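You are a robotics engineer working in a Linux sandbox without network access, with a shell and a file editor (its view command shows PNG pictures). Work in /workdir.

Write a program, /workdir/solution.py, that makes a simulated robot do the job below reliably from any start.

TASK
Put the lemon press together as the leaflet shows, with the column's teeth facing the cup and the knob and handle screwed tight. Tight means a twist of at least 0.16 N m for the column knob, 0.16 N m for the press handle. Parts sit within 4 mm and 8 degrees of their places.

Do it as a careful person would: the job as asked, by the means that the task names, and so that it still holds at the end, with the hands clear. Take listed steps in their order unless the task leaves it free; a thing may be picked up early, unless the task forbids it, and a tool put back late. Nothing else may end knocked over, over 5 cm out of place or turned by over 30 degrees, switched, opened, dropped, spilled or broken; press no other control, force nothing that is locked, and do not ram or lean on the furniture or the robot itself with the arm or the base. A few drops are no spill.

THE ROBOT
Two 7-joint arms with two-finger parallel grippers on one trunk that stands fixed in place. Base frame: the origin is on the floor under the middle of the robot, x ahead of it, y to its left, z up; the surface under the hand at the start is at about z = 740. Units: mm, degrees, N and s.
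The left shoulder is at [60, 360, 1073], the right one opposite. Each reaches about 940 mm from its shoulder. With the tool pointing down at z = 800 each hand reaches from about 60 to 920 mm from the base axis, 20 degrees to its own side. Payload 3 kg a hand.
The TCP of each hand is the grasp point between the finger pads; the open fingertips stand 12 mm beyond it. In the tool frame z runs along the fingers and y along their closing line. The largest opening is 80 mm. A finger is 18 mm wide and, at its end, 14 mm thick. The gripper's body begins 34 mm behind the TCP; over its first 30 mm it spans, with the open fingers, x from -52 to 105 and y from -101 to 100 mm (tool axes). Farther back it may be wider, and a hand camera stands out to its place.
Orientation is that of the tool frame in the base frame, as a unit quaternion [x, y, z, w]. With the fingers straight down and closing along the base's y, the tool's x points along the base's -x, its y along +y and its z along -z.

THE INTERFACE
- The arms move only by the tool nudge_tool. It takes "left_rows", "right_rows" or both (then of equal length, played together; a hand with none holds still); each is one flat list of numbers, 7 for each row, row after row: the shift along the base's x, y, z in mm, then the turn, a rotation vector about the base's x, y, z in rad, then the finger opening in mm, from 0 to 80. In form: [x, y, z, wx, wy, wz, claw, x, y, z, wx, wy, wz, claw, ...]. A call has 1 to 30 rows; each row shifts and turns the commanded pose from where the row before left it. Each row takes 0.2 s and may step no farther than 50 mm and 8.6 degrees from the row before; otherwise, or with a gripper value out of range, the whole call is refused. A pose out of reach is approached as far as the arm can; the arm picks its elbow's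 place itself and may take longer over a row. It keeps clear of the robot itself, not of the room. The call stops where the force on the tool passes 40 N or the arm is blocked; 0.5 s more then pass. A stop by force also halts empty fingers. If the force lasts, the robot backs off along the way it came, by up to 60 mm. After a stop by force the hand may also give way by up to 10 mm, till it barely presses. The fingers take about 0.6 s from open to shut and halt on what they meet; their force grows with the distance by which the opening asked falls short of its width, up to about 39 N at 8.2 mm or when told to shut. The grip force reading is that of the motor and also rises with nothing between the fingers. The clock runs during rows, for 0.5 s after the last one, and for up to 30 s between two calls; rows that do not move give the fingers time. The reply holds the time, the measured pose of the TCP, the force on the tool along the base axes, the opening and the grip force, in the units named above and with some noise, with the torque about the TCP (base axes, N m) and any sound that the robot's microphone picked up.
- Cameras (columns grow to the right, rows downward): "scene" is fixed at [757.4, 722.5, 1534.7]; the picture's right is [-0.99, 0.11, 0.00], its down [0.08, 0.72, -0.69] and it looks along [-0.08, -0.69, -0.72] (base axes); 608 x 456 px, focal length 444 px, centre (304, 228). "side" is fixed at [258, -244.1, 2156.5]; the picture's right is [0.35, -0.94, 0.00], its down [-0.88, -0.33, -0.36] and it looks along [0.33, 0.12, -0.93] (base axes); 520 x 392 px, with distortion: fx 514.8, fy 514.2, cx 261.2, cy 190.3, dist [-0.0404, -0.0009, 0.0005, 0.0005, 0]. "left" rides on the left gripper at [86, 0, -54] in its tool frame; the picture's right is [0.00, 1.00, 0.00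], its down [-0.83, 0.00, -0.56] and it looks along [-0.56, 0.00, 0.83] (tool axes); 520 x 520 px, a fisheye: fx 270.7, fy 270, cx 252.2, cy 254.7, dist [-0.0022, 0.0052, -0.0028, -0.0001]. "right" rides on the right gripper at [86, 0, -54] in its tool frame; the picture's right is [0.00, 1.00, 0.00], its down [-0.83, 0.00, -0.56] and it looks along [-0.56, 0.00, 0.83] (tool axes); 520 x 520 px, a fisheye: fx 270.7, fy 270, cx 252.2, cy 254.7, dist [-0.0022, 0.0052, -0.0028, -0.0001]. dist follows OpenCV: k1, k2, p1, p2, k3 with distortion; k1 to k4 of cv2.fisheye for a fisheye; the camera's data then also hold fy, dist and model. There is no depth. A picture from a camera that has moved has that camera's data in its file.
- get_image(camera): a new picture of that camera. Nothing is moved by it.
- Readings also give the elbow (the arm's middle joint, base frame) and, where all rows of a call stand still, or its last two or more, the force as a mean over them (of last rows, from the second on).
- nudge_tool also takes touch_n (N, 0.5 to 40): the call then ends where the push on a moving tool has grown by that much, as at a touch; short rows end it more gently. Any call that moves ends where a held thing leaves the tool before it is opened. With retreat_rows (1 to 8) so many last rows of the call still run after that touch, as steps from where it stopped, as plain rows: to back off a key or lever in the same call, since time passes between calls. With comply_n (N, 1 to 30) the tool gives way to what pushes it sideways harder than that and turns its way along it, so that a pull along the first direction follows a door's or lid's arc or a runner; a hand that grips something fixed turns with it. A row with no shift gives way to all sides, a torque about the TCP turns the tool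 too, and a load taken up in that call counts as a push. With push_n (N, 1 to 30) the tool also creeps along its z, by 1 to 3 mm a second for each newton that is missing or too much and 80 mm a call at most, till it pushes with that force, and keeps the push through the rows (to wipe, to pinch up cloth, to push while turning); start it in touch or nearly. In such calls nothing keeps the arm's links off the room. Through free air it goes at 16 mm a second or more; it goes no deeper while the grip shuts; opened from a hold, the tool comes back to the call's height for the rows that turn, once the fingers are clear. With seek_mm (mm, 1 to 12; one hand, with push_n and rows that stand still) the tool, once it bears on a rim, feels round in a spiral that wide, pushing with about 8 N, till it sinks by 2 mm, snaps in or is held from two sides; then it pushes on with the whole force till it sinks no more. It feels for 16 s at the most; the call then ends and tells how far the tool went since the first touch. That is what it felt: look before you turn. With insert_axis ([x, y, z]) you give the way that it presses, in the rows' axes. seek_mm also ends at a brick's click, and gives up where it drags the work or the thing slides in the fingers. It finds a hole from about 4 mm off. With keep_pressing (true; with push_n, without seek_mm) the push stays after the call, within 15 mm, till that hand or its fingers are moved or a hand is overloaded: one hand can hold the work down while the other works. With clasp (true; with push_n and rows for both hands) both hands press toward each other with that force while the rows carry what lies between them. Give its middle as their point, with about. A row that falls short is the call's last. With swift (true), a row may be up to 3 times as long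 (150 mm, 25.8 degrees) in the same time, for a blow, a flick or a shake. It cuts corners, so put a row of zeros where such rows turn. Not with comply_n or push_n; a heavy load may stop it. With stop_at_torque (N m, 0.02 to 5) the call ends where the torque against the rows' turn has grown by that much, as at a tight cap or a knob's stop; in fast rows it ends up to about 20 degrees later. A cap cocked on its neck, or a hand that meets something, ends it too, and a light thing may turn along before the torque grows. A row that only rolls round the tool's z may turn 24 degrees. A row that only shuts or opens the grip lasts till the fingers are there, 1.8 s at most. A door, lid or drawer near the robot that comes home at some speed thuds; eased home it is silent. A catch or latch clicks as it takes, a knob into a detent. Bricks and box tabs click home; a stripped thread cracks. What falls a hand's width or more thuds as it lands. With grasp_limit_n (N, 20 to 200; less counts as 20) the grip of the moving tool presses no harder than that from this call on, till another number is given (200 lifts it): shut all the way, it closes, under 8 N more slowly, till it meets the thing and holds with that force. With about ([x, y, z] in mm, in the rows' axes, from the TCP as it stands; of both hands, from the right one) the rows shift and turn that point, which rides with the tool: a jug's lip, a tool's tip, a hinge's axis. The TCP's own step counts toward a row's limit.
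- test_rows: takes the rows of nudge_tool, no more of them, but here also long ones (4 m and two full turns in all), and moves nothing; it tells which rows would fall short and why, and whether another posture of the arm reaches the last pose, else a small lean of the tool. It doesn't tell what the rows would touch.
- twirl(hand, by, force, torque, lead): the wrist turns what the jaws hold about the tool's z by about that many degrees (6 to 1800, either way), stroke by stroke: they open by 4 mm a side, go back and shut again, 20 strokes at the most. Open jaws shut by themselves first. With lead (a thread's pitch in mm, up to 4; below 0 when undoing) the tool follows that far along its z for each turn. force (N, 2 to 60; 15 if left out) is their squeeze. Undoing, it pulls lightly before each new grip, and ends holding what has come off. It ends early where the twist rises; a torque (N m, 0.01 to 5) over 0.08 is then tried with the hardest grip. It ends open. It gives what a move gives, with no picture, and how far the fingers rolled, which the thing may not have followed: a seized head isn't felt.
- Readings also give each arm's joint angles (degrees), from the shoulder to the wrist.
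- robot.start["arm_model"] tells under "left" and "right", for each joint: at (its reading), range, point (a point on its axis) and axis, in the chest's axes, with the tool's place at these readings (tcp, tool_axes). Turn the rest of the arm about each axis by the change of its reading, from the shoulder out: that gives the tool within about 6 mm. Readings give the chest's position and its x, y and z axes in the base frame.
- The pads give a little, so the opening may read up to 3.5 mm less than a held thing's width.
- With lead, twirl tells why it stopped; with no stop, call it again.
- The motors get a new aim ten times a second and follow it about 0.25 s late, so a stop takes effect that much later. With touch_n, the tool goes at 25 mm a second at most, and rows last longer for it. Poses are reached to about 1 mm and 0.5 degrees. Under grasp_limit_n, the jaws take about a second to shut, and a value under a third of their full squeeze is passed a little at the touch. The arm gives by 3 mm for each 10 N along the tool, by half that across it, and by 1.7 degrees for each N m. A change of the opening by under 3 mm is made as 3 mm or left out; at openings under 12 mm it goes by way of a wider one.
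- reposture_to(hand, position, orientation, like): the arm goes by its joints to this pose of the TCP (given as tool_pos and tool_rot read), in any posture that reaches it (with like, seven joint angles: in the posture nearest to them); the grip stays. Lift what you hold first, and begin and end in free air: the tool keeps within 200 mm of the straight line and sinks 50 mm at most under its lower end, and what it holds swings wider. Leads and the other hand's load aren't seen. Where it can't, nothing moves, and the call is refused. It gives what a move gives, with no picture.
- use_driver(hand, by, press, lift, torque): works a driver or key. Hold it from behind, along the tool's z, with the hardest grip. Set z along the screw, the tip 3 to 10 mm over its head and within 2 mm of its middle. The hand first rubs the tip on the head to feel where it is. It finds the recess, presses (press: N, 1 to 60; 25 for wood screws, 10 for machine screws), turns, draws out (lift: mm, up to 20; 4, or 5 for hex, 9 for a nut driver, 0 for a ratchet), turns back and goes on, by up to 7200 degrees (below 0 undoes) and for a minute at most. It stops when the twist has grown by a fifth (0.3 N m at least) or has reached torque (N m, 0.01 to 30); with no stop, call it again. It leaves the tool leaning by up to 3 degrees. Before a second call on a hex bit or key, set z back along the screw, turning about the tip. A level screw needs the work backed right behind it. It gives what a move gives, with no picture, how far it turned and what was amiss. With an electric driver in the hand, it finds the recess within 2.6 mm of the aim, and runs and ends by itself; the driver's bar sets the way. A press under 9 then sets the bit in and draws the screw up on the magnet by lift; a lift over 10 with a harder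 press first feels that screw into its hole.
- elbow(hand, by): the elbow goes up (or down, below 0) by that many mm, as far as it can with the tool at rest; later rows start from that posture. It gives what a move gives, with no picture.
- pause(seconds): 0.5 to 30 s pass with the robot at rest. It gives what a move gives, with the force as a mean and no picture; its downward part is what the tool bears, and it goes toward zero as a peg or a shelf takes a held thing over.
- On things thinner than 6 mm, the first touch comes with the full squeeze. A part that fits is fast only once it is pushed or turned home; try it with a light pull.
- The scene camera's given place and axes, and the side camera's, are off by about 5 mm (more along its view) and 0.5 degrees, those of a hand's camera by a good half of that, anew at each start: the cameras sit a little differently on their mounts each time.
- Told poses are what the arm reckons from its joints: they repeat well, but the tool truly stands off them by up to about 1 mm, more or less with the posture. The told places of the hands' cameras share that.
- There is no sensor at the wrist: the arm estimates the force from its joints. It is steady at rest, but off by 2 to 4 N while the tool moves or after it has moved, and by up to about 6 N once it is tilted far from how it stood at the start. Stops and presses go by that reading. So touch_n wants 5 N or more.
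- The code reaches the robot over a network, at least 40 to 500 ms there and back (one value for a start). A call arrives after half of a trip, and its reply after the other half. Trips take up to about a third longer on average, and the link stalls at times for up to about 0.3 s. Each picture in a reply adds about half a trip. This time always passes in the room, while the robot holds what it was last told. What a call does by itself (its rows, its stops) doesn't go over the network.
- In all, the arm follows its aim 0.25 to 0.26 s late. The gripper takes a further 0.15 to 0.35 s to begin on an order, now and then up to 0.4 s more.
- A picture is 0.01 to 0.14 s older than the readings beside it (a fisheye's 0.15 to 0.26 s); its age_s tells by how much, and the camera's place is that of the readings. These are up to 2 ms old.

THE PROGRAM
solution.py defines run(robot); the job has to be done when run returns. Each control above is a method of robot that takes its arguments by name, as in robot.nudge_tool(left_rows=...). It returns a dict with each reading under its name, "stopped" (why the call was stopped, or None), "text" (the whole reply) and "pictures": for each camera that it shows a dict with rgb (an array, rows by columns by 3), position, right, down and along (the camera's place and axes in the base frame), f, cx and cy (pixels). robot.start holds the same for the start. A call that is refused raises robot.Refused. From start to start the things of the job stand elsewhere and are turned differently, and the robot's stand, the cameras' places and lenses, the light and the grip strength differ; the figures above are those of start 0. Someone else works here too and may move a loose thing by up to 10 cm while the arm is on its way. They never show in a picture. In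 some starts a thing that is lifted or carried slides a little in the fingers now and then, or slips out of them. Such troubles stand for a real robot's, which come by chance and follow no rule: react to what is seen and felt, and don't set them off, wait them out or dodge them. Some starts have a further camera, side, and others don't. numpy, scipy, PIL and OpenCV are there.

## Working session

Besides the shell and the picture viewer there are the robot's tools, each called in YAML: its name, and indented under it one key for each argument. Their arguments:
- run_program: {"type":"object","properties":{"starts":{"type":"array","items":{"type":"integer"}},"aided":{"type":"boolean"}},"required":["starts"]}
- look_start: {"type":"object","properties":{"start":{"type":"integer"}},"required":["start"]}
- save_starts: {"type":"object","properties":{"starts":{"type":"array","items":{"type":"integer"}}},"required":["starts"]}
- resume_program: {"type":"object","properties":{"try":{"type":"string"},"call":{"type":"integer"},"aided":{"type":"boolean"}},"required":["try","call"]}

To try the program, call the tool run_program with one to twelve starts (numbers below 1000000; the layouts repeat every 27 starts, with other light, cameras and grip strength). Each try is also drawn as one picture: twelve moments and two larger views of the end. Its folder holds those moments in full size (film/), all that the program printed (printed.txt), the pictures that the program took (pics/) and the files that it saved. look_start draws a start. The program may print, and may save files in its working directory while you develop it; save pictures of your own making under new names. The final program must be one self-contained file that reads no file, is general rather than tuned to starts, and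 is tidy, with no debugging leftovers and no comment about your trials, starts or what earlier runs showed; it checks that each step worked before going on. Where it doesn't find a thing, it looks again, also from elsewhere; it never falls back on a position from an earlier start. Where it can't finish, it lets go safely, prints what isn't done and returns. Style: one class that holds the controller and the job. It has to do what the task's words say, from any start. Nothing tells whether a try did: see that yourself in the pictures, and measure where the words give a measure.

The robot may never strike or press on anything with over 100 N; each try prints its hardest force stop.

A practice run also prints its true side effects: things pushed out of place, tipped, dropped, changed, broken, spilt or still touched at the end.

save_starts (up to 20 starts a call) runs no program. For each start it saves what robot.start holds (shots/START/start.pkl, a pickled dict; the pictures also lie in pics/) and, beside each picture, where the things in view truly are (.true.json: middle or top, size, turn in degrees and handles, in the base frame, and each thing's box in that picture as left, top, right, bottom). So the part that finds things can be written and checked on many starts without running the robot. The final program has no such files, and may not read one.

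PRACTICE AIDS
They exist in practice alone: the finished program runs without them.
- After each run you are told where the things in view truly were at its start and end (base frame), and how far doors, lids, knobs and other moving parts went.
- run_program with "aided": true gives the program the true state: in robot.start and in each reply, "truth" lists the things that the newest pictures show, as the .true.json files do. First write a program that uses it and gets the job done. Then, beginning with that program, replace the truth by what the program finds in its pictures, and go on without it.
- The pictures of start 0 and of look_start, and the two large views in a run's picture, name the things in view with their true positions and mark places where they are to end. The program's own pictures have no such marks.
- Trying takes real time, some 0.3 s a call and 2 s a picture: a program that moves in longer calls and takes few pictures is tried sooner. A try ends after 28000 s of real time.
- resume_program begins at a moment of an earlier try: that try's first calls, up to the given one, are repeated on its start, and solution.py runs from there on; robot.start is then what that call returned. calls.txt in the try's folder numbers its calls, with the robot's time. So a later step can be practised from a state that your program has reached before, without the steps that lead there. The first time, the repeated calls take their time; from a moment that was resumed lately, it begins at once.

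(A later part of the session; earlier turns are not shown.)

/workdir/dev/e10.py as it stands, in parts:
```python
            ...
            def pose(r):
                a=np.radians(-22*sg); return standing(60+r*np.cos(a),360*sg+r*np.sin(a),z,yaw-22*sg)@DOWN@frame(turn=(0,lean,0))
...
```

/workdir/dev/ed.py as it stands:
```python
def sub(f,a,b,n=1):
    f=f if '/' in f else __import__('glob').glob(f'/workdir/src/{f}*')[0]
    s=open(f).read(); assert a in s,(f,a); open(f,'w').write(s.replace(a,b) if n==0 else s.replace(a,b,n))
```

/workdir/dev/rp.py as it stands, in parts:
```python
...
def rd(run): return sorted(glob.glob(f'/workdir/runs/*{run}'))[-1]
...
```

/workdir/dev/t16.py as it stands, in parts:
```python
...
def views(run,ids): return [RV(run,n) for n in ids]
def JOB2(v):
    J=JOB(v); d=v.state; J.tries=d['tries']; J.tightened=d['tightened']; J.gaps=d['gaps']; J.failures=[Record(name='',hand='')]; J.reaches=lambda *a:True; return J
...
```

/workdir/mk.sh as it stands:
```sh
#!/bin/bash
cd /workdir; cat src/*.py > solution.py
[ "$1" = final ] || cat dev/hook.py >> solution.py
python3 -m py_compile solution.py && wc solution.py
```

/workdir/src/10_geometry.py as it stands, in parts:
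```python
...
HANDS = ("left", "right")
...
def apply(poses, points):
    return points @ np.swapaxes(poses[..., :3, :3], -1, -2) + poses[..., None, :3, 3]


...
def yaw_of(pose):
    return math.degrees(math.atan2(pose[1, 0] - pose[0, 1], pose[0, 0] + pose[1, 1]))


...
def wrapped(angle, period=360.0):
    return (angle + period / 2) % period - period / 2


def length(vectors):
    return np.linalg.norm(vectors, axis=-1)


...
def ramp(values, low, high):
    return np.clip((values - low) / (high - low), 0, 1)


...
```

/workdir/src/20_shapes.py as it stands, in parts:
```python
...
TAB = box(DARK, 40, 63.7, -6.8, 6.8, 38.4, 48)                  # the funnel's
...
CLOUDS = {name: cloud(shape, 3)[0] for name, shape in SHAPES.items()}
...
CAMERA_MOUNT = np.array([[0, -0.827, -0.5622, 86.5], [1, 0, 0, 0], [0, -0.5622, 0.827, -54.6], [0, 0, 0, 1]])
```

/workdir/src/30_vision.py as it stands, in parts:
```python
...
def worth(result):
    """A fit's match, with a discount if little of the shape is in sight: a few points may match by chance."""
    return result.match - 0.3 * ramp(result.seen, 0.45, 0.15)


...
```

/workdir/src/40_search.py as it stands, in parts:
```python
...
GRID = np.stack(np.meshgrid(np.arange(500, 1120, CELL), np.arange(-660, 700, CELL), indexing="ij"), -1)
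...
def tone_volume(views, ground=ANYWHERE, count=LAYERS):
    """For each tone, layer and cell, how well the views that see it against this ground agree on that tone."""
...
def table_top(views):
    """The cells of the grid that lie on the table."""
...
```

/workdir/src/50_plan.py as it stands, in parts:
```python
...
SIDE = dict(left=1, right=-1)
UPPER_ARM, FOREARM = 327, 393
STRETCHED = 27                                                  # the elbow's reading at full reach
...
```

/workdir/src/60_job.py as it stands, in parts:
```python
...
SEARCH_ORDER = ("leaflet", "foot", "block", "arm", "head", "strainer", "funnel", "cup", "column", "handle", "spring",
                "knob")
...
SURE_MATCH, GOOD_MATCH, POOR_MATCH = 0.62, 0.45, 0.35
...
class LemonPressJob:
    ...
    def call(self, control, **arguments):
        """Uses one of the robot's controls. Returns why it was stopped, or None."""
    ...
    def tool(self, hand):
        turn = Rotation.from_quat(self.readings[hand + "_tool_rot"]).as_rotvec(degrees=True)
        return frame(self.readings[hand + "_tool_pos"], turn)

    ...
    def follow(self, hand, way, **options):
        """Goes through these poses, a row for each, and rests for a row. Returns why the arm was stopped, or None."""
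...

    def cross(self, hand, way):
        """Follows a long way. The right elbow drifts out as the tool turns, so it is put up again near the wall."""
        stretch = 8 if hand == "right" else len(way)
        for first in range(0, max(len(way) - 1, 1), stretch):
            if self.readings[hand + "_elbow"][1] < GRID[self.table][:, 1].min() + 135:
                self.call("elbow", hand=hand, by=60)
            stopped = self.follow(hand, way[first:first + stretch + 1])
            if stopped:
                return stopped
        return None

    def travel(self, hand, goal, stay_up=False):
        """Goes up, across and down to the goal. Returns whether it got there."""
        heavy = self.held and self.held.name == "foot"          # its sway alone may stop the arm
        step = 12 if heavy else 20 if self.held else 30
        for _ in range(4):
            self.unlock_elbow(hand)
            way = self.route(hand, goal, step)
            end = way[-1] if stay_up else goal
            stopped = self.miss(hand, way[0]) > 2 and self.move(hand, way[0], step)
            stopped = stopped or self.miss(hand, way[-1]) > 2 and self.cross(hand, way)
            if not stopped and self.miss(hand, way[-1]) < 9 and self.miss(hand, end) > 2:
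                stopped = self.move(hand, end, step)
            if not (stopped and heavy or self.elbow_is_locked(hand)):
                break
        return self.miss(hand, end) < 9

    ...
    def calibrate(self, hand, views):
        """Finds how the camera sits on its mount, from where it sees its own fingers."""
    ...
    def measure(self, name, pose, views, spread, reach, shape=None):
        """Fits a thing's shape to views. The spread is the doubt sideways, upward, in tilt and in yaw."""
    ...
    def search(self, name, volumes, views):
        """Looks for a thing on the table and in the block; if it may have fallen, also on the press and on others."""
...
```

```bash
cd /workdir; grep -v " fit \|find_" runs/045_start73/log.txt | sed 's/F\[.*T\[[^]]*\]//' | cut -c1-170 | awk '$1>=79 && $1<=126'
```

```text
  79  531.9     . nudge r (782.6,-313.0,843.0 y-157.3 t18.0) g32.5/0  E[-315, 1203] Q[9, 51, -2, 72, -15, 63] q7=-187.0   
  80  531.9     locate funnel [v80] [4 0.30 0.30 3] 20 = 0.63 (743.8,-296.6,751.5 y-20.0 t47.8) ERR(-0.4,0.7,42.2 y10) truetilt 48 z699.0
  81  534.6     . nudge r (783.1,-311.9,819.2 y-159.0 t17.2) g32.5/0  E[-315, 1194] Q[9, 53, -2, 73, -15, 60] q7=-185.0   
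  82  535.7     . nudge r (782.3,-311.8,818.6 y-159.5 t17.2) g32.5/0  E[-315, 1194] Q[9, 53, -2, 73, -15, 60] q7=-184.6   
  83  537.9     . nudge r (783.3,-311.8,788.2 y-159.1 t17.2) g32.5/0  E[-314, 1177] Q[9, 56, -2, 72, -16, 58] q7=-184.0 {'touch_n': 8}  
  84  539.0     . nudge r (782.2,-312.7,788.3 y-159.1 t17.2) g32.5/0  E[-316, 1178] Q[9, 56, -2, 72, -16, 58] q7=-184.0   
  85  540.1     . nudge r (782.8,-311.5,789.0 y-159.7 t17.1) g32.5/0  E[-315, 1177] Q[9, 56, -2, 72, -16, 58] q7=-183.6   
  86  541.3     . nudge r (783.4,-311.2,791.2 y-159.6 t16.9) g9.2/37  E[-315, 1177] Q[9, 56, -2, 72, -15, 58] q7=-183.8   
  86  541.3   < grasp = None 
  86  541.3   > lift <funnel right cost 13.9 goal(730.0,-350.0,740.0 y-135.0 t0.0) hold(21.7,-29.9,42.0 y-144.0 t36.0)>
  87  543.0     . nudge r (782.8,-311.5,810.8 y-159.6 t17.2) g9.0/37  E[-311, 1189] Q[10, 54, -4, 73, -14, 59] q7=-184.6   
  88  543.0     locate_held [v88] = None inhand [-25.9 -34.9  37.9] world(743.4,-299.3,770.6 y-20.6 t49.1) ERR(-0.8,1.4,41.5 y9) truetilt 50 z718.0
  88  543.0   < lift = None 
  88  543.0   > lower <funnel right cost 13.9 goal(730.0,-350.0,740.0 y-135.0 t0.0) hold(21.7,-29.9,42.0 y-144.0 t36.0)>
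  89  544.7     . nudge r (782.9,-311.3,850.1 y-159.6 t17.2) g8.8/37  E[-314, 1210] Q[10, 50, -3, 74, -14, 62] q7=-185.3   
  90  547.1     . nudge r (753.5,-322.2,851.8 y161.2 t11.2) g8.8/37  E[-310, 1260] Q[13, 40, -10, 93, -6, 44] q7=-150.5   
  91  549.6     . nudge r (724.1,-332.5,850.1 y121.2 t22.0) g8.8/37  E[-268, 1275] Q[29, 38, -25, 104, -10, 36] q7=-103.9   
  92  552.0     . nudge r (693.7,-342.9,844.6 y81.5 t36.8) g8.8/37  E[-208, 1242] Q[43, 46, -39, 99, -9, 53] q7=-64.0   
  93  553.3     . nudge r (695.6,-342.4,817.8 y80.9 t37.2) g8.8/37  E[-206, 1225] Q[42, 50, -37, 98, -8, 52] q7=-62.6   
  94  553.3     locate_held [v94] = None inhand [-26.2 -34.4  38.2] world(730.3,-349.9,772.3 y-135.0 t0.5) ERR(0.5,1.0,1.2 y-0) truetilt 2 z771.0
  95  554.9     . nudge r (694.3,-343.1,810.6 y80.8 t37.2) g8.8/37  E[-203, 1220] Q[43, 51, -38, 98, -7, 50] q7=-62.7   
  96  557.4     . nudge r (695.5,-343.2,784.2 y80.6 t36.8) g8.8/37  E[-202, 1205] Q[41, 53, -37, 97, -6, 48] q7=-61.7 {'touch_n': 7} STOP stopped in row 9 (right hand): t
  97  559.0     . pause r (695.5,-343.2,784.2 y80.6 t36.8) g8.8/37  E[-202, 1205] Q[41, 53, -37, 97, -6, 48] q7=-61.7 {'seconds': 1}  
  98  559.0     locate_held [v98] = None inhand [-26.1 -34.9  37.6] world(731.4,-350.2,739.7 y-135.0 t1.1) ERR(1.0,1.5,-0.5 y-0) truetilt 0 z740.0
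  98  559.0   < lower = (731.4,-350.2,739.7 y-135.0 t1.1) 
  98  559.0   > let_go 
  99  560.8     . nudge r (695.5,-343.1,784.3 y80.7 t36.9) g9.2/19  E[-201, 1206] Q[41, 53, -37, 97, -6, 48] q7=-61.6   
 100  562.3     . nudge r (695.5,-343.1,784.3 y80.7 t36.9) g10.0/0  E[-201, 1206] Q[41, 53, -37, 97, -6, 48] q7=-61.6   
 101  563.4     . nudge r (695.5,-343.2,784.3 y80.7 t36.9) g19.0/0  E[-201, 1206] Q[41, 53, -37, 97, -6, 48] q7=-61.6   
 102  565.2     . nudge r (695.1,-343.2,828.8 y80.8 t36.9) g19.0/0  E[-208, 1233] Q[42, 48, -38, 99, -8, 52] q7=-63.0   
 102  565.2   < let_go = None 
 103  566.7   . nudge r (744.5,-350.7,830.6 y80.8 t36.9) g19.0/0  E[-223, 1200] Q[36, 55, -36, 85, -7, 57] q7=-65.8   
 105  568.6   . nudge r (645.6,-335.6,827.6 y80.8 t36.8) g19.0/0  E[-201, 1263] Q[48, 42, -40, 110, -11, 48] q7=-59.1   
 106  568.6   > park right
 107  570.9     . nudge r (645.6,-336.0,1029.9 y80.8 t36.8) g19.0/0  E[-248, 1344] Q[58, 22, -51, 107, -19, 68] q7=-64.4   
 108  573.4     . repos r (419.6,-340.1,1090.0 y0.1 t0.1) g19.0/0  E[-369, 1380] Q[4, -34, -1, 149, 0, 65] q7=3.7 {'position': [420.0, -340.0, 1090.0], 'like': [4.4, -34.
 108  573.4   < park = None 
 108  573.4   locate funnel [v104 v106] [1.50 1.50 2 2] 16 = 0.65 (731.0,-350.0,739.7 y-135.3 t0.8) ERR(0.7,0.6,-0.5 y1) truetilt 0 z740.0
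 108  573.4 < carry_out = None 
 108  573.4   hindrances funnel = [] 
 109  573.4   feasible [<funnel right cost 4.3 goal(700.6,68.3,811.7 y-179.2 t2.0) hold(54.0,0.0,46.0 y-180.0 t12.0)> <funnel right cost 5.7 goal(700.6,68.3,811.7 y-179.2
 109  573.4 next_plan  = <funnel right cost 4.3 goal(700.6,68.3,811.7 y-179.2 t2.0) hold(54.0,0.0,46.0 y-180.0 t12.0)> 
 109  573.4 > carry_out <funnel right cost 4.3 goal(700.6,68.3,811.7 y-179.2 t2.0) hold(54.0,0.0,46.0 y-180.0 t12.0)>
 109  573.4   > grasp <funnel right cost 4.3 goal(700.6,68.3,811.7 y-179.2 t2.0) hold(54.0,0.0,46.0 y-180.0 t12.0)>
 110  575.6     . elbow r (420.1,-340.3,1089.5 y0.1 t0.1) g19.0/0  E[-370, 1380] Q[4, -34, -1, 149, 0, 65] q7=3.7 {'by': 60}  
 111  578.1     . nudge r (588.1,-369.8,936.5 y27.5 t7.7) g32.1/0  E[-357, 1380] Q[7, 5, -8, 135, 8, 32] q7=-35.7   
 112  579.1     . elbow r (587.9,-369.8,936.5 y27.5 t7.7) g32.1/0  E[-357, 1380] Q[7, 5, -8, 135, 8, 32] q7=-35.6 {'by': 60}  
 113  580.9     . nudge r (692.7,-388.7,839.8 y44.7 t12.7) g32.1/0  E[-372, 1301] Q[-3, 30, 0, 114, 20, 27] q7=-65.7   
 114  580.9     > watch v114
 114  580.9     < watch = None 
 115  580.9     locate funnel [v115] [4 0.30 0.30 3] 20 = 0.70 (731.4,-350.7,740.0 y-135.3 t0.8) ERR(1.1,-0.0,-0.1 y1) truetilt 0 z740.0
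 116  583.2     . nudge r (692.8,-388.7,815.4 y44.6 t12.7) g32.1/0  E[-373, 1289] Q[-3, 33, 0, 113, 21, 25] q7=-66.6   
 117  585.5     . nudge r (692.8,-389.5,785.6 y44.6 t12.8) g32.1/0  E[-377, 1272] Q[-4, 37, 1, 112, 22, 22] q7=-67.8 {'touch_n': 8}  
 118  586.8     . nudge r (692.8,-389.5,785.6 y44.6 t12.8) g13.6/37  E[-377, 1272] Q[-4, 37, 1, 112, 22, 22] q7=-67.8   
 118  586.8   < grasp = None 
 118  586.8   > lift <funnel right cost 4.3 goal(700.6,68.3,811.7 y-179.2 t2.0) hold(54.0,0.0,46.0 y-180.0 t12.0)>
 119  588.4     . nudge r (692.8,-389.2,807.2 y44.6 t12.7) g13.6/37  E[-375, 1284] Q[-4, 34, 1, 113, 21, 24] q7=-66.8   
 120  588.4     locate_held [v120] = None inhand [-43.1   0.1  56.8] world(731.5,-350.9,761.2 y-135.3 t0.1) ERR(0.5,-0.0,0.2 y-0) truetilt 0 z761.0
 120  588.4   < lift = None 
 120  588.4   > lower <funnel right cost 4.3 goal(700.6,68.3,811.7 y-179.2 t2.0) hold(54.0,0.0,46.0 y-180.0 t12.0)>
 121  590.0     . nudge r (692.1,-389.2,845.8 y44.7 t12.7) g13.6/37  E[-374, 1304] Q[-3, 30, 0, 114, 20, 28] q7=-65.0   
 122  591.0     . elbow r (692.1,-389.3,845.7 y44.6 t12.7) g13.6/37  E[-374, 1304] Q[-3, 30, 0, 114, 20, 28] q7=-65.0 {'by': 60}  
 123  593.5     . nudge r (677.2,-252.8,845.4 y30.3 t12.8) g13.6/37  E[-308, 1311] Q[15, 28, -4, 119, 16, 20] q7=-34.3   
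 124  595.9     . nudge r (662.0,-117.0,917.4 y15.9 t12.9) g13.6/37  E[-248, 1327] Q[40, 24, -18, 114, 8, 29] q7=1.3   
 125  598.4     . nudge r (647.0,18.8,1014.5 y1.2 t12.7) g13.6/37  E[-214, 1324] Q[52, 25, -21, 96, 0, 49] q7=32.6   
```

```bash
cd /workdir/dev; python3 - <<'E'
from ed import sub
sub('60','''        """The funnel's pose, spun so that its tab fits best: the rest of it fits at any spin."""''','''        """The funnel's pose, spun to where the views show its tab, if they do: the rest of it fits at any spin."""''')
sub('60','''        tabs = [self.measure("funnel", pose, views, (0.5, 0.5, 0.3, 1.2), 8, TAB) for pose in spun]
        return spun[np.argmax([merit(tab) for tab in tabs])]'''.replace('merit','worth'),'''        worths = [worth(self.measure("funnel", turn, views, (0.5, 0.5, 0.3, 1.2), 8, TAB)) for turn in spun]
        return spun[np.argmax(worths)] if max(worths) > GOOD_MATCH + 0.03 else pose''')
E
cd ..; cat > solution.py <<'E'
def run(robot):
    r=robot.start; print(r['right_elbow'],r['right_joint angles'],r['right_tool_pos'])
    for by in (60,60):
        r=robot.elbow(hand='right',by=by); print(r['right_elbow'],r['right_joint angles'],r['right_tool_pos'],r['text'].split('\n')[0][:200])
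E
```

```text
(no output)
```

resume_program:
  try: "044_start73"
  call: 251

```text
start 73: the program ran to its end; ended at 470 s after 2 calls; force stops 0; side effects: press funnel is still touched; pressed on window with the arm or base; picture: runs/046_start73/film.png
truly, at the start (base frame, mm): press foot middle [706.0, 72.0, 776.0], turned 68.0 degrees; juice cup middle [717.0, 510.0, 766.0], turned 21.0 degrees; toothed column middle [775.0, 330.0, 847.0], turned -8.0 degrees; ring arm middle [635.0, 280.0, 753.0], turned -160.0 degrees; juice funnel middle [763.0, -333.0, 764.0], turned 7.0 degrees; strainer cone middle [894.0, 125.0, 758.0], turned 31.0 degrees; return spring middle [904.0, 280.0, 758.0], turned -49.0 degrees; press head middle [786.0, -112.0, 763.0], turned 86.0 degrees; column knob middle [609.0, -60.0, 750.0], turned 116.0 degrees; press handle middle [764.0, 255.0, 833.0], turned -98.0 degrees; drying block middle [770.0, 295.0, 764.0], turned -98.0 degrees
truly, at the end (base frame, mm): press foot middle [700.0, 44.0, 776.0], turned -179.0 degrees; juice cup middle [700.0, 69.0, 778.0], turned -23.0 degrees; toothed column middle [701.0, 0.0, 853.0], turned -179.0 degrees; ring arm middle [700.0, 49.0, 848.0], turned -179.0 degrees; juice funnel middle [759.0, -308.0, 828.0], turned 24.0 degrees; strainer cone middle [656.0, -226.0, 758.0], turned -1.0 degrees; return spring middle [904.0, 280.0, 758.0], turned -49.0 degrees; press head middle [786.0, -112.0, 763.0], turned 86.0 degrees; column knob middle [609.0, -60.0, 750.0], turned 116.0 degrees; press handle middle [764.0, 255.0, 833.0], turned -98.0 degrees; press leaflet middle [984.0, -180.0, 873.0], turned -90.0 degrees
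[300.9, -412.8, 1287.1] [-20.7, 35.6, 25.8, 115.5, -8.2, 13.7, -59.9] [719.1, -287.2, 849.9]
[300.1, -388.1, 1291.9] [-13.2, 33.8, 19.3, 115.6, 5.4, 13.6, -69.7] [719.2, -287.1, 850.0] clock: 468.9
[299.9, -388.9, 1291.9] [-13.2, 33.8, 19.3, 115.6, 5.4, 13.6, -69.7] [719.1, -287.1, 849.8] clock: 469.8
```

```bash
cd /workdir/dev; export OMP_NUM_THREADS=1; python3 - <<'E'
from ed import sub
import re
f='/workdir/src/60_job.py'; s=open(f).read()
a=s.index('    def cross(self, hand, way):'); b=s.index('    def travel(')
s=s[:a]+'''    def cross(self, hand, way):
        """Follows a long way, by short stretches near the wall: the elbow drifts out, and has to be put up again."""
        limit, stopped = GRID[self.table][:, 1].min() + ELBOW_WIDTH, None
        while len(way) > 1 and not stopped:
            if self.readings[hand + "_elbow"][1] < limit + 32:
                self.call("elbow", hand=hand, by=60)
            rows = int(np.clip((self.readings[hand + "_elbow"][1] - limit) / 12, 1, 29))
            stopped, way = self.follow(hand, way[:rows + 1]), way[rows:]
        return stopped

'''+s[b:]
open(f,'w').write(s)
sub('50','UPPER_ARM, FOREARM = 327, 393','UPPER_ARM, FOREARM, ELBOW_WIDTH = 327, 393, 85')
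E
cd ..; ./mk.sh; cd dev; cat > t51.py <<'E'
"""initial search on logged surveys"""
from t16 import *
for run in sys.argv[1:]:
    L=open(rd(run)+'/log.txt').read()
    import re
    ids=[int(x[1:]) for x in re.search(r'search leaflet \[arr arr\] \[(.*?)\]',L).group(1).split()]
    V=views(run,ids); J=JOB2(V[-1]); J.failures=[]; J.mounts={}; J.poses={}; t0=time.time()
    for v in V: v.eye=v.tool@CAMERA_MOUNT
    for h in HANDS: J.calibrate(h,[v for v in V if v.hand==h])
    J.table=table_top(V); vol=tone_volume(V),tone_volume(V,J.table); out=[]; T={}
    for v in V: T.update(v.truth)
    om=J.measure; log=[]; J.measure=lambda *a:(log.append(om(*a)),log[-1])[1]
    for n in SEARCH_ORDER:
        if n in J.poses: continue
        log.clear(); J.search(n,vol,V)
        if n not in J.poses: out.append(n+' NONE'); continue
        p=J.poses[n]; t=T[NAMES[n]]; c=CLOUDS[n]; e=length(apply(p,((c.min(0)+c.max(0))/2)[None])[0,:2]-t['centre'][:2]); a=0 if n in ROUND else abs(wrapped(yaw_of(p)-t['yaw'],180 if n=='block' else 360))
        R=log[1:24:2]; right=[r for r in R if length(r.pose[:2,3]-p[:2,3])<8]; wrong=[r.match for r in R if length(r.pose[:2,3]-p[:2,3])>=8]
        out.append(f"{n[:4]} {100*max(r.match for r in right):.0f}/{100*max(wrong+[0]):.0f} s{100*max(right,key=lambda r:r.match).seen:.0f}"+(f' ERR{e:.0f},{a:.0f}' if e>3.5 or a>3 else ''))
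    print(run[-7:],'|'.join(out),flush=True)
E
python3 t51.py 043_start{73,74,78,72,75,76} > /tmp/a.txt 2>&1 & python3 t51.py 043_start{83,77,79,80,81} 041_start67 > /tmp/b.txt 2>&1; wait; cat /tmp/a.txt /tmp/b.txt
```

```text
 1659 10602 89561 solution.py
Traceback (most recent call last):
  File "/workdir/dev/t51.py", line 17, in <module>
    p=J.poses[n]; t=T[NAMES[n]]; c=CLOUDS[n]; e=length(apply(p,((c.min(0)+c.max(0))/2)[None])[0,:2]-t['centre'][:2]); a=0 if n in ROUND else abs(wrapped(yaw_of(p)-t['yaw'],180 if n=='block' else 360))
                                                                                                                                  ^^^^^
NameError: name 'ROUND' is not defined. Did you mean: 'MOUNT'?
Traceback (most recent call last):
  File "/workdir/dev/t51.py", line 17, in <module>
    p=J.poses[n]; t=T[NAMES[n]]; c=CLOUDS[n]; e=length(apply(p,((c.min(0)+c.max(0))/2)[None])[0,:2]-t['centre'][:2]); a=0 if n in ROUND else abs(wrapped(yaw_of(p)-t['yaw'],180 if n=='block' else 360))
                                                                                                                                  ^^^^^
NameError: name 'ROUND' is not defined. Did you mean: 'MOUNT'?
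```

```bash
cd /workdir/dev; export OMP_NUM_THREADS=1; sed -i 's/if n in ROUND else/if n in PARTS and PARTS[n].is_round else/' t51.py; python3 t51.py 043_start{73,74,78,72,75,76} > /tmp/a.txt 2>&1 & python3 t51.py 043_start{83,77,79,80,81} 041_start67 > /tmp/b.txt 2>&1; wait; cat /tmp/a.txt /tmp/b.txt
```

```text
start73 leaf 68/50 s56|foot 68/33 s73|bloc 79/47 s81|arm 84/67 s84|head 79/39 s70|stra 82/41 s87|funn 68/31 s71|cup 83/29 s72|spri 70/39 s76|knob 92/59 s100
start74 leaf 75/49 s54|foot 65/40 s72|bloc 66/46 s77|arm 83/66 s87|head 66/33 s71|stra 71/36 s90|funn 65/36 s74|cup 75/29 s80|spri 60/34 s84|knob 75/56 s100
start78 leaf 66/53 s55 ERR4,0|foot 71/50 s71|bloc 75/50 s77|arm 86/68 s79|head 81/41 s72|stra 76/42 s88|funn 75/37 s74|cup 79/30 s77|spri 69/37 s87|knob 91/64 s100
start72 leaf 60/51 s61|foot 69/38 s74|bloc 80/50 s81|arm 86/70 s84|head 75/36 s73|stra 80/43 s88|funn 72/32 s73|cup 81/31 s69|spri 67/45 s59|knob 92/42 s100
start75 leaf 65/57 s58|foot 72/38 s74|bloc 80/54 s81|arm 81/67 s86|head 80/37 s72|stra 82/37 s88|funn 73/32 s66|cup 75/33 s80|spri 68/35 s83|knob 95/63 s100
start76 leaf 74/52 s50|foot 75/44 s73|bloc 81/44 s78|arm 85/69 s83|head 76/38 s73|stra 85/40 s89|funn 75/31 s71|cup 79/31 s47|spri 72/38 s85|knob 95/66 s100
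start83 leaf 68/53 s58|foot 75/39 s72|bloc 81/57 s81|arm 86/69 s83|head 75/36 s74|stra 82/43 s89|funn 70/36 s71|cup 82/33 s78|spri 71/35 s79|knob 93/50 s100
start77 leaf 70/50 s56|foot 66/38 s73|bloc 64/38 s73|arm 79/63 s82|head 76/34 s73|stra 85/39 s89|funn 73/28 s71|cup 75/28 s74|spri 59/31 s81|knob 94/58 s100
start79 leaf 67/57 s57|foot 72/42 s73|bloc 82/59 s80|arm 87/69 s83|head 78/37 s73|stra 84/48 s88|funn 78/34 s69|cup 78/34 s69|spri 72/37 s81|knob 95/66 s100
start80 leaf 53/38 s60|foot 64/47 s72|bloc 66/41 s79|arm 72/57 s85|head 73/32 s74|stra 76/38 s88|funn 71/33 s70|cup 66/29 s78|spri 65/31 s79|knob 91/30 s100
start81 leaf 67/59 s54|foot 70/38 s74|bloc 74/44 s73|arm 78/63 s86|head 71/31 s76|stra 86/45 s88|funn 67/32 s70|cup 75/30 s82|spri 59/32 s85|knob 86/49 s100
start67 leaf 76/48 s52 ERR6,0|foot 68/47 s73|bloc 80/57 s82|arm 84/67 s85|head 78/36 s75|stra 87/42 s88|funn 69/33 s71|cup 72/35 s68|spri 70/33 s86|knob 93/67 s100
```

```bash
cd /workdir/dev; python3 - <<'E'
from ed import sub
sub('30','return result.match - 0.3 * ramp(result.seen, 0.45, 0.15)','return result.match * ramp(result.seen, 0.05, 0.45)')
E
cd ..; ./mk.sh
```

```text
 1659 10600 89555 solution.py
```

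run_program:
  starts: [84,85,86,87,88,89,90,91,92,93,94,95]
  aided: true

```text
start 84: the program ran to its end; ended at 1348 s after 755 calls; force stops 0; side effects: none; picture: runs/047_start84/film.png
truly, at the start (base frame, mm): press foot middle [709.0, 59.0, 776.0], turned -106.0 degrees; juice cup middle [658.0, 459.0, 766.0], turned 132.0 degrees; toothed column middle [802.0, 340.0, 847.0], turned 22.0 degrees; ring arm middle [623.0, 293.0, 753.0], turned 25.0 degrees; juice funnel middle [719.0, -317.0, 764.0], turned -50.0 degrees; strainer cone middle [779.0, -137.0, 758.0], turned -138.0 degrees; return spring middle [826.0, 180.0, 758.0], turned -72.0 degrees; press head middle [656.0, -149.0, 763.0], turned 168.0 degrees; column knob middle [613.0, -265.0, 750.0], turned 5.0 degrees; press handle middle [830.0, 271.0, 833.0], turned -68.0 degrees; press leaflet middle [966.0, -229.0, 873.0], turned -89.0 degrees; drying block middle [815.0, 308.0, 764.0], turned -68.0 degrees
truly, at the end (base frame, mm): press foot middle [656.0, 7.0, 776.0], turned -100.0 degrees; juice cup middle [632.0, 12.0, 778.0], turned 92.0 degrees; toothed column middle [700.0, 0.0, 853.0], turned -101.0 degrees; ring arm middle [652.0, 9.0, 848.0], turned -101.0 degrees; juice funnel middle [631.0, 3.0, 837.0], turned -100.0 degrees; strainer cone middle [632.0, 14.0, 868.0], turned -150.0 degrees; return spring middle [701.0, -2.0, 880.0], turned -117.0 degrees; press head middle [656.0, -1.0, 921.0], turned -102.0 degrees; column knob middle [700.0, -1.0, 952.0], turned 25.0 degrees; press handle middle [690.0, -41.0, 991.0], turned -102.0 degrees
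Looking again: the funnel slipped out of the fingers.
The press is put together.
calls 755 wall 1372s aside:foot | !!@180

start 85: the program ran to its end; ended at 2235 s after 1232 calls; force stops 0; side effects: none; picture: runs/047_start85/film.png
truly, at the start (base frame, mm): press foot middle [690.0, 76.0, 776.0], turned -27.0 degrees; juice cup middle [701.0, 474.0, 766.0], turned 77.0 degrees; toothed column middle [772.0, 346.0, 847.0], turned -12.0 degrees; ring arm middle [626.0, 312.0, 753.0], turned 92.0 degrees; juice funnel middle [678.0, -299.0, 764.0], turned 152.0 degrees; strainer cone middle [883.0, 117.0, 758.0], turned -36.0 degrees; return spring middle [866.0, 346.0, 758.0], turned 80.0 degrees; press head middle [745.0, -109.0, 763.0], turned 109.0 degrees; column knob middle [610.0, -147.0, 750.0], turned -120.0 degrees; press handle middle [756.0, 273.0, 833.0], turned -102.0 degrees; drying block middle [765.0, 312.0, 764.0], turned -102.0 degrees
truly, at the end (base frame, mm): press foot middle [656.0, 14.0, 776.0], turned -80.0 degrees; juice cup middle [632.0, 10.0, 778.0], turned 42.0 degrees; toothed column middle [700.0, 22.0, 853.0], turned -80.0 degrees; ring arm middle [651.0, 14.0, 848.0], turned -80.0 degrees; juice funnel middle [632.0, -2.0, 836.0], turned -80.0 degrees; strainer cone middle [628.0, 9.0, 867.0], turned -22.0 degrees; return spring middle [698.0, 22.0, 880.0], turned 60.0 degrees; press head middle [659.0, 4.0, 920.0], turned -80.0 degrees; column knob middle [699.0, 21.0, 952.0], turned -90.0 degrees; press handle middle [571.0, -116.0, 753.0], turned -175.0 degrees
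Looking again: the spring slipped out of the fingers.
Looking again: the handle slipped out of the fingers.
Looking again: the handle does not go down.
Stopped: there is no way to fit the handle. Not fitted: handle.
calls 1232 wall 1809s aside:foot | !!@265 | JOLT@320[ 4. -5. -1.] | aside:knob | aside:head | aside:strainer | JOLT@895[-1.  5.  0.] | !!@1056 | !!@1161

start 86: the program ran to its end; ended at 1470 s after 861 calls; force stops 0; side effects: none; picture: runs/047_start86/film.png
truly, at the start (base frame, mm): press foot middle [715.0, -33.0, 776.0], turned -93.0 degrees; juice cup middle [716.0, 322.0, 766.0], turned 99.0 degrees; toothed column middle [882.0, 268.0, 847.0], turned 5.0 degrees; ring arm middle [673.0, 141.0, 753.0], turned -19.0 degrees; juice funnel middle [646.0, -416.0, 764.0], turned 24.0 degrees; strainer cone middle [808.0, -194.0, 758.0], turned 78.0 degrees; return spring middle [642.0, 315.0, 758.0], turned -139.0 degrees; press head middle [681.0, -275.0, 763.0], turned 99.0 degrees; column knob middle [828.0, -305.0, 750.0], turned -112.0 degrees; press handle middle [889.0, 193.0, 833.0], turned -85.0 degrees; drying block middle [886.0, 233.0, 764.0], turned -85.0 degrees
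truly, at the end (base frame, mm): press foot middle [678.0, -52.0, 776.0], turned -80.0 degrees; juice cup middle [653.0, -57.0, 778.0], turned 63.0 degrees; toothed column middle [723.0, -45.0, 853.0], turned -81.0 degrees; ring arm middle [674.0, -52.0, 848.0], turned -81.0 degrees; juice funnel middle [656.0, -66.0, 836.0], turned -81.0 degrees; strainer cone middle [653.0, -56.0, 867.0], turned 85.0 degrees; return spring middle [724.0, -44.0, 880.0], turned -157.0 degrees; press head middle [682.0, -60.0, 920.0], turned -82.0 degrees; column knob middle [722.0, -45.0, 952.0], turned 3.0 degrees; press handle middle [726.0, -86.0, 991.0], turned -111.0 degrees
Looking again: the column slipped out of the fingers.
Looking again: the arm slipped out of the fingers.
The press is put together.
calls 861 wall 1543s aside:foot | !!@99 | !!@183 | aside:handle | aside:handle

start 87: the program ran to its end; ended at 1293 s after 759 calls; force stops 0; side effects: none; picture: runs/047_start87/film.png
truly, at the start (base frame, mm): press foot middle [702.0, -1.0, 776.0], turned -103.0 degrees; juice cup middle [616.0, 390.0, 766.0], turned -130.0 degrees; toothed column middle [882.0, 161.0, 847.0], turned 11.0 degrees; ring arm middle [695.0, 236.0, 753.0], turned -52.0 degrees; juice funnel middle [668.0, -392.0, 764.0], turned -58.0 degrees; strainer cone middle [767.0, -198.0, 758.0], turned -175.0 degrees; return spring middle [737.0, 383.0, 758.0], turned -85.0 degrees; press head middle [648.0, -174.0, 763.0], turned -89.0 degrees; column knob middle [814.0, -330.0, 750.0], turned 129.0 degrees; press handle middle [896.0, 87.0, 833.0], turned -79.0 degrees
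truly, at the end (base frame, mm): press foot middle [657.0, 30.0, 776.0], turned -100.0 degrees; juice cup middle [634.0, 34.0, 778.0], turned -170.0 degrees; toothed column middle [701.0, 22.0, 853.0], turned -100.0 degrees; ring arm middle [653.0, 30.0, 848.0], turned -100.0 degrees; juice funnel middle [631.0, 24.0, 837.0], turned -99.0 degrees; strainer cone middle [632.0, 35.0, 868.0], turned -153.0 degrees; return spring middle [701.0, 22.0, 880.0], turned -124.0 degrees; press head middle [657.0, 20.0, 920.0], turned -101.0 degrees; column knob middle [700.0, 21.0, 952.0], turned -169.0 degrees; press handle middle [690.0, -20.0, 991.0], turned -116.0 degrees
Looking again: the knob slipped out of the fingers.
The press is put together.
calls 759 wall 1297s aside:foot | !!@348 | aside:handle

start 88: the program ran to its end; ended at 1295 s after 771 calls; force stops 0; side effects: none; picture: runs/047_start88/film.png
truly, at the start (base frame, mm): press foot middle [725.0, 9.0, 776.0], turned -2.0 degrees; juice cup middle [933.0, 304.0, 766.0], turned 79.0 degrees; toothed column middle [827.0, 264.0, 847.0], turned -14.0 degrees; ring arm middle [659.0, 268.0, 753.0], turned -148.0 degrees; juice funnel middle [768.0, -383.0, 764.0], turned -84.0 degrees; strainer cone middle [798.0, -156.0, 758.0], turned -1.0 degrees; return spring middle [910.0, 98.0, 758.0], turned 107.0 degrees; press head middle [633.0, -165.0, 763.0], turned -171.0 degrees; column knob middle [826.0, -255.0, 750.0], turned -33.0 degrees; press handle middle [809.0, 191.0, 833.0], turned -104.0 degrees; drying block middle [819.0, 230.0, 764.0], turned -104.0 degrees; press leaflet middle [979.0, -291.0, 873.0], turned -90.0 degrees
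truly, at the end (base frame, mm): press foot middle [656.0, 59.0, 776.0], turned -80.0 degrees; juice cup middle [631.0, 56.0, 778.0], turned 117.0 degrees; toothed column middle [699.0, 67.0, 853.0], turned -81.0 degrees; ring arm middle [651.0, 58.0, 848.0], turned -80.0 degrees; juice funnel middle [633.0, 44.0, 836.0], turned -79.0 degrees; strainer cone middle [630.0, 55.0, 868.0], turned 26.0 degrees; return spring middle [700.0, 66.0, 880.0], turned 147.0 degrees; press head middle [658.0, 50.0, 920.0], turned -81.0 degrees; column knob middle [699.0, 66.0, 952.0], turned 81.0 degrees; press handle middle [703.0, 24.0, 991.0], turned -125.0 degrees
The press is put together.
calls 771 wall 1263s aside:handle | aside:spring | aside:foot | aside:column

start 89: the program ran to its end; ended at 1369 s after 821 calls; force stops 0; side effects: none; picture: runs/047_start89/film.png
truly, at the start (base frame, mm): press foot middle [658.0, 16.0, 776.0], turned -144.0 degrees; juice cup middle [839.0, 419.0, 766.0], turned 62.0 degrees; toothed column middle [852.0, 272.0, 847.0], turned -20.0 degrees; ring arm middle [712.0, 236.0, 753.0], turned -3.0 degrees; juice funnel middle [679.0, -381.0, 764.0], turned 18.0 degrees; strainer cone middle [805.0, -176.0, 758.0], turned -150.0 degrees; return spring middle [822.0, 98.0, 758.0], turned 18.0 degrees; press head middle [648.0, -185.0, 763.0], turned -69.0 degrees; column knob middle [818.0, -377.0, 750.0], turned -87.0 degrees; press handle middle [827.0, 201.0, 833.0], turned -110.0 degrees
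truly, at the end (base frame, mm): press foot middle [662.0, 24.0, 776.0], turned -20.0 degrees; juice cup middle [654.0, 1.0, 778.0], turned 31.0 degrees; toothed column middle [678.0, 66.0, 853.0], turned -21.0 degrees; ring arm middle [660.0, 21.0, 849.0], turned -21.0 degrees; juice funnel middle [662.0, -2.0, 837.0], turned -21.0 degrees; strainer cone middle [651.0, 2.0, 868.0], turned -109.0 degrees; return spring middle [678.0, 66.0, 880.0], turned -8.0 degrees; press head middle [670.0, 23.0, 921.0], turned -23.0 degrees; column knob middle [678.0, 66.0, 952.0], turned 26.0 degrees; press handle middle [715.0, 49.0, 991.0], turned -113.0 degrees
Looking again: the cup slipped out of the fingers.
Looking again: the spring slipped out of the fingers.
The press is put together.
calls 821 wall 1373s aside:foot | !!@67 | aside:cup | aside:handle | !!@361

start 90: the program ran to its end; ended at 1386 s after 738 calls; force stops 0; side effects: none; picture: runs/047_start90/film.png
truly, at the start (base frame, mm): press foot middle [866.0, 55.0, 776.0], turned 108.0 degrees; juice cup middle [635.0, -15.0, 766.0], turned -6.0 degrees; toothed column middle [805.0, 267.0, 847.0], turned -6.0 degrees; ring arm middle [645.0, 204.0, 753.0], turned 74.0 degrees; juice funnel middle [802.0, -331.0, 764.0], turned -146.0 degrees; strainer cone middle [759.0, -133.0, 758.0], turned 69.0 degrees; return spring middle [661.0, 338.0, 758.0], turned 136.0 degrees; press head middle [629.0, -351.0, 763.0], turned -22.0 degrees; column knob middle [653.0, -112.0, 750.0], turned 107.0 degrees; press handle middle [797.0, 193.0, 833.0], turned -96.0 degrees; press leaflet middle [984.0, -280.0, 873.0], turned -90.0 degrees; drying block middle [801.0, 232.0, 764.0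], turned -96.0 degrees
truly, at the end (base frame, mm): press foot middle [658.0, 102.0, 776.0], turned -80.0 degrees; juice cup middle [633.0, 98.0, 778.0], turned 5.0 degrees; toothed column middle [702.0, 110.0, 853.0], turned -81.0 degrees; ring arm middle [654.0, 103.0, 848.0], turned -81.0 degrees; juice funnel middle [636.0, 89.0, 837.0], turned -80.0 degrees; strainer cone middle [633.0, 100.0, 868.0], turned 93.0 degrees; return spring middle [703.0, 111.0, 880.0], turned 120.0 degrees; press head middle [661.0, 95.0, 921.0], turned -82.0 degrees; column knob middle [702.0, 110.0, 952.0], turned 80.0 degrees; press handle middle [707.0, 68.0, 991.0], turned -111.0 degrees
Looking again: the knob is not where it was.
The press is put together.
calls 738 wall 1318s aside:arm | aside:foot | !!@364

start 91: the program ran to its end; ended at 1458 s after 870 calls; force stops 0; side effects: none; picture: runs/047_start91/film.png
truly, at the start (base frame, mm): press foot middle [916.0, 148.0, 776.0], turned 109.0 degrees; juice cup middle [678.0, 440.0, 766.0], turned 104.0 degrees; toothed column middle [803.0, 381.0, 847.0], turned -2.0 degrees; ring arm middle [653.0, 226.0, 753.0], turned -172.0 degrees; juice funnel middle [728.0, -156.0, 764.0], turned -3.0 degrees; strainer cone middle [785.0, -28.0, 758.0], turned 1.0 degrees; return spring middle [693.0, -18.0, 758.0], turned -140.0 degrees; press head middle [597.0, -55.0, 763.0], turned -177.0 degrees; column knob middle [698.0, -305.0, 750.0], turned 73.0 degrees; press handle middle [800.0, 306.0, 833.0], turned -92.0 degrees; drying block middle [802.0, 346.0, 764.0], turned -92.0 degrees
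truly, at the end (base frame, mm): press foot middle [662.0, 67.0, 776.0], turned -120.0 degrees; juice cup middle [641.0, 79.0, 778.0], turned 38.0 degrees; toothed column middle [701.0, 44.0, 853.0], turned -121.0 degrees; ring arm middle [659.0, 70.0, 849.0], turned -121.0 degrees; juice funnel middle [635.0, 71.0, 838.0], turned -121.0 degrees; strainer cone middle [641.0, 80.0, 869.0], turned -45.0 degrees; return spring middle [703.0, 44.0, 880.0], turned -79.0 degrees; press head middle [660.0, 60.0, 921.0], turned -123.0 degrees; column knob middle [701.0, 44.0, 952.0], turned 102.0 degrees; press handle middle [678.0, 10.0, 991.0], turned -123.0 degrees
Looking again: the foot does not go down.
The press is put together.
calls 870 wall 1409s aside:spring | aside:foot | !!@116 | aside:foot | aside:arm | aside:foot

start 92: the program ran to its end; ended at 1255 s after 755 calls; force stops 0; side effects: none; picture: runs/047_start92/film.png
truly, at the start (base frame, mm): press foot middle [774.0, -19.0, 776.0], turned -93.0 degrees; juice cup middle [725.0, 501.0, 766.0], turned 86.0 degrees; toothed column middle [776.0, 352.0, 847.0], turned 20.0 degrees; ring arm middle [637.0, 292.0, 753.0], turned 156.0 degrees; juice funnel middle [667.0, -337.0, 764.0], turned 154.0 degrees; strainer cone middle [903.0, 132.0, 758.0], turned 2.0 degrees; return spring middle [616.0, -52.0, 758.0], turned 63.0 degrees; press head middle [704.0, -179.0, 763.0], turned -159.0 degrees; column knob middle [818.0, -307.0, 750.0], turned 71.0 degrees; press handle middle [801.0, 282.0, 833.0], turned -70.0 degrees; drying block middle [788.0, 319.0, 764.0], turned -70.0 degrees
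truly, at the end (base frame, mm): press foot middle [693.0, 36.0, 776.0], turned -140.0 degrees; juice cup middle [678.0, 55.0, 778.0], turned 52.0 degrees; toothed column middle [722.0, 2.0, 853.0], turned -140.0 degrees; ring arm middle [691.0, 39.0, 848.0], turned -140.0 degrees; juice funnel middle [669.0, 48.0, 837.0], turned -139.0 degrees; strainer cone middle [676.0, 56.0, 868.0], turned 118.0 degrees; return spring middle [723.0, 2.0, 880.0], turned 72.0 degrees; press head middle [688.0, 29.0, 920.0], turned -142.0 degrees; column knob middle [722.0, 2.0, 952.0], turned -175.0 degrees; press handle middle [688.0, -23.0, 991.0], turned -97.0 degrees
Looking again: the foot is not where it was.
The press is put together.
calls 755 wall 1260s aside:strainer | aside:foot | !!@58 | aside:foot

start 93: the program ran to its end; ended at 1376 s after 830 calls; force stops 0; side effects: none; picture: runs/047_start93/film.png
truly, at the start (base frame, mm): press foot middle [701.0, 13.0, 776.0], turned 88.0 degrees; juice cup middle [893.0, 206.0, 766.0], turned 26.0 degrees; toothed column middle [771.0, 294.0, 847.0], turned 7.0 degrees; ring arm middle [637.0, 270.0, 753.0], turned -153.0 degrees; juice funnel middle [660.0, -370.0, 764.0], turned -3.0 degrees; strainer cone middle [791.0, -374.0, 758.0], turned 13.0 degrees; return spring middle [871.0, -9.0, 758.0], turned 169.0 degrees; press head middle [699.0, -216.0, 763.0], turned 78.0 degrees; column knob middle [725.0, -110.0, 750.0], turned 113.0 degrees; press handle middle [780.0, 220.0, 833.0], turned -83.0 degrees; drying block middle [776.0, 260.0, 764.0], turned -83.0 degrees
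truly, at the end (base frame, mm): press foot middle [656.0, 30.0, 776.0], turned 99.0 degrees; juice cup middle [681.0, 34.0, 778.0], turned -145.0 degrees; toothed column middle [612.0, 23.0, 853.0], turned 98.0 degrees; ring arm middle [661.0, 30.0, 848.0], turned 98.0 degrees; juice funnel middle [680.0, 44.0, 837.0], turned 98.0 degrees; strainer cone middle [684.0, 32.0, 868.0], turned 49.0 degrees; return spring middle [613.0, 23.0, 880.0], turned 157.0 degrees; press head middle [653.0, 39.0, 920.0], turned 98.0 degrees; column knob middle [612.0, 24.0, 952.0], turned 121.0 degrees; press handle middle [608.0, 66.0, 991.0], turned -97.0 degrees
Looking again: the spring slipped out of the fingers.
Looking again: the handle slipped out of the fingers.
The press is put together.
calls 830 wall 1390s aside:spring | aside:foot | aside:handle | !!@332 | !!@653

start 94: the program ran to its end; ended at 1201 s after 734 calls; force stops 0; side effects: none; picture: runs/047_start94/film.png
truly, at the start (base frame, mm): press foot middle [704.0, 13.0, 776.0], turned 98.0 degrees; juice cup middle [915.0, 216.0, 766.0], turned 153.0 degrees; toothed column middle [789.0, 272.0, 847.0], turned -8.0 degrees; ring arm middle [649.0, 204.0, 753.0], turned -18.0 degrees; juice funnel middle [657.0, -393.0, 764.0], turned -101.0 degrees; strainer cone middle [783.0, -132.0, 758.0], turned 9.0 degrees; return spring middle [731.0, 373.0, 758.0], turned -38.0 degrees; press head middle [657.0, -215.0, 763.0], turned 176.0 degrees; column knob middle [793.0, -287.0, 750.0], turned -90.0 degrees; press handle middle [778.0, 198.0, 833.0], turned -98.0 degrees; drying block middle [784.0, 237.0, 764.0], turned -98.0 degrees; press leaflet middle [970.0, -272.0,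 873.0], turned -92.0 degrees
truly, at the end (base frame, mm): press foot middle [657.0, 30.0, 776.0], turned -100.0 degrees; juice cup middle [633.0, 34.0, 778.0], turned 174.0 degrees; toothed column middle [701.0, 22.0, 853.0], turned -101.0 degrees; ring arm middle [653.0, 32.0, 848.0], turned -101.0 degrees; juice funnel middle [631.0, 25.0, 837.0], turned -101.0 degrees; strainer cone middle [632.0, 36.0, 868.0], turned 29.0 degrees; return spring middle [701.0, 22.0, 880.0], turned -94.0 degrees; press head middle [657.0, 22.0, 921.0], turned -102.0 degrees; column knob middle [701.0, 22.0, 952.0], turned -71.0 degrees; press handle middle [691.0, -19.0, 991.0], turned -133.0 degrees
The press is put together.
calls 734 wall 1196s aside:foot | aside:handle | aside:column

start 95: the program ran to its end; ended at 1288 s after 753 calls; force stops 0; side effects: none; picture: runs/047_start95/film.png
truly, at the start (base frame, mm): press foot middle [736.0, 68.0, 776.0], turned -90.0 degrees; juice cup middle [814.0, 487.0, 766.0], turned 170.0 degrees; toothed column middle [859.0, 368.0, 847.0], turned 35.0 degrees; ring arm middle [685.0, 313.0, 753.0], turned -82.0 degrees; juice funnel middle [688.0, -341.0, 764.0], turned -148.0 degrees; strainer cone middle [900.0, 184.0, 758.0], turned -177.0 degrees; return spring middle [755.0, 196.0, 758.0], turned 34.0 degrees; press head middle [693.0, -138.0, 763.0], turned 123.0 degrees; column knob middle [811.0, -267.0, 750.0], turned -94.0 degrees; press handle middle [903.0, 306.0, 833.0], turned -55.0 degrees; drying block middle [879.0, 339.0, 764.0], turned -55.0 degrees; press leaflet middle [970.0, -158.0, 873.0], turned -90.0 degrees
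truly, at the end (base frame, mm): press foot middle [655.0, 31.0, 776.0], turned -100.0 degrees; juice cup middle [632.0, 35.0, 778.0], turned 130.0 degrees; toothed column middle [699.0, 23.0, 853.0], turned -101.0 degrees; ring arm middle [652.0, 32.0, 848.0], turned -101.0 degrees; juice funnel middle [630.0, 25.0, 837.0], turned -100.0 degrees; strainer cone middle [632.0, 36.0, 868.0], turned -159.0 degrees; return spring middle [700.0, 23.0, 880.0], turned 22.0 degrees; press head middle [656.0, 23.0, 921.0], turned -103.0 degrees; column knob middle [699.0, 23.0, 952.0], turned 15.0 degrees; press handle middle [689.0, -18.0, 991.0], turned -87.0 degrees
Looking again: the funnel is not where it was.
The press is put together.
calls 753 wall 1389s aside:foot | !!@171 | aside:handle
```

```bash
cd /workdir; ls; wc -l src/*; cat mk.sh; ls runs | tail -20
```

```text
__pycache__
at.sh
dev
lg.sh
mk.sh
mx.sh
pics
runs
shots
solution.py
src
start0
tab.txt
tools_tab.py
v.png
v2.png
v3.png
  145 src/10_geometry.py
   74 src/20_shapes.py
    5 src/25_consts.py
  190 src/30_vision.py
  102 src/40_search.py
  229 src/50_plan.py
  802 src/60_job.py
 1547 total
#!/bin/bash
cd /workdir; cat src/*.py > solution.py
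[ "$1" = final ] || cat dev/hook.py >> solution.py
python3 -m py_compile solution.py && wc solution.py
043_start79
043_start80
043_start81
043_start82
043_start83
044_start73
045_start73
046_start73
047_start84
047_start85
047_start86
047_start87
047_start88
047_start89
047_start90
047_start91
047_start92
047_start93
047_start94
047_start95
```

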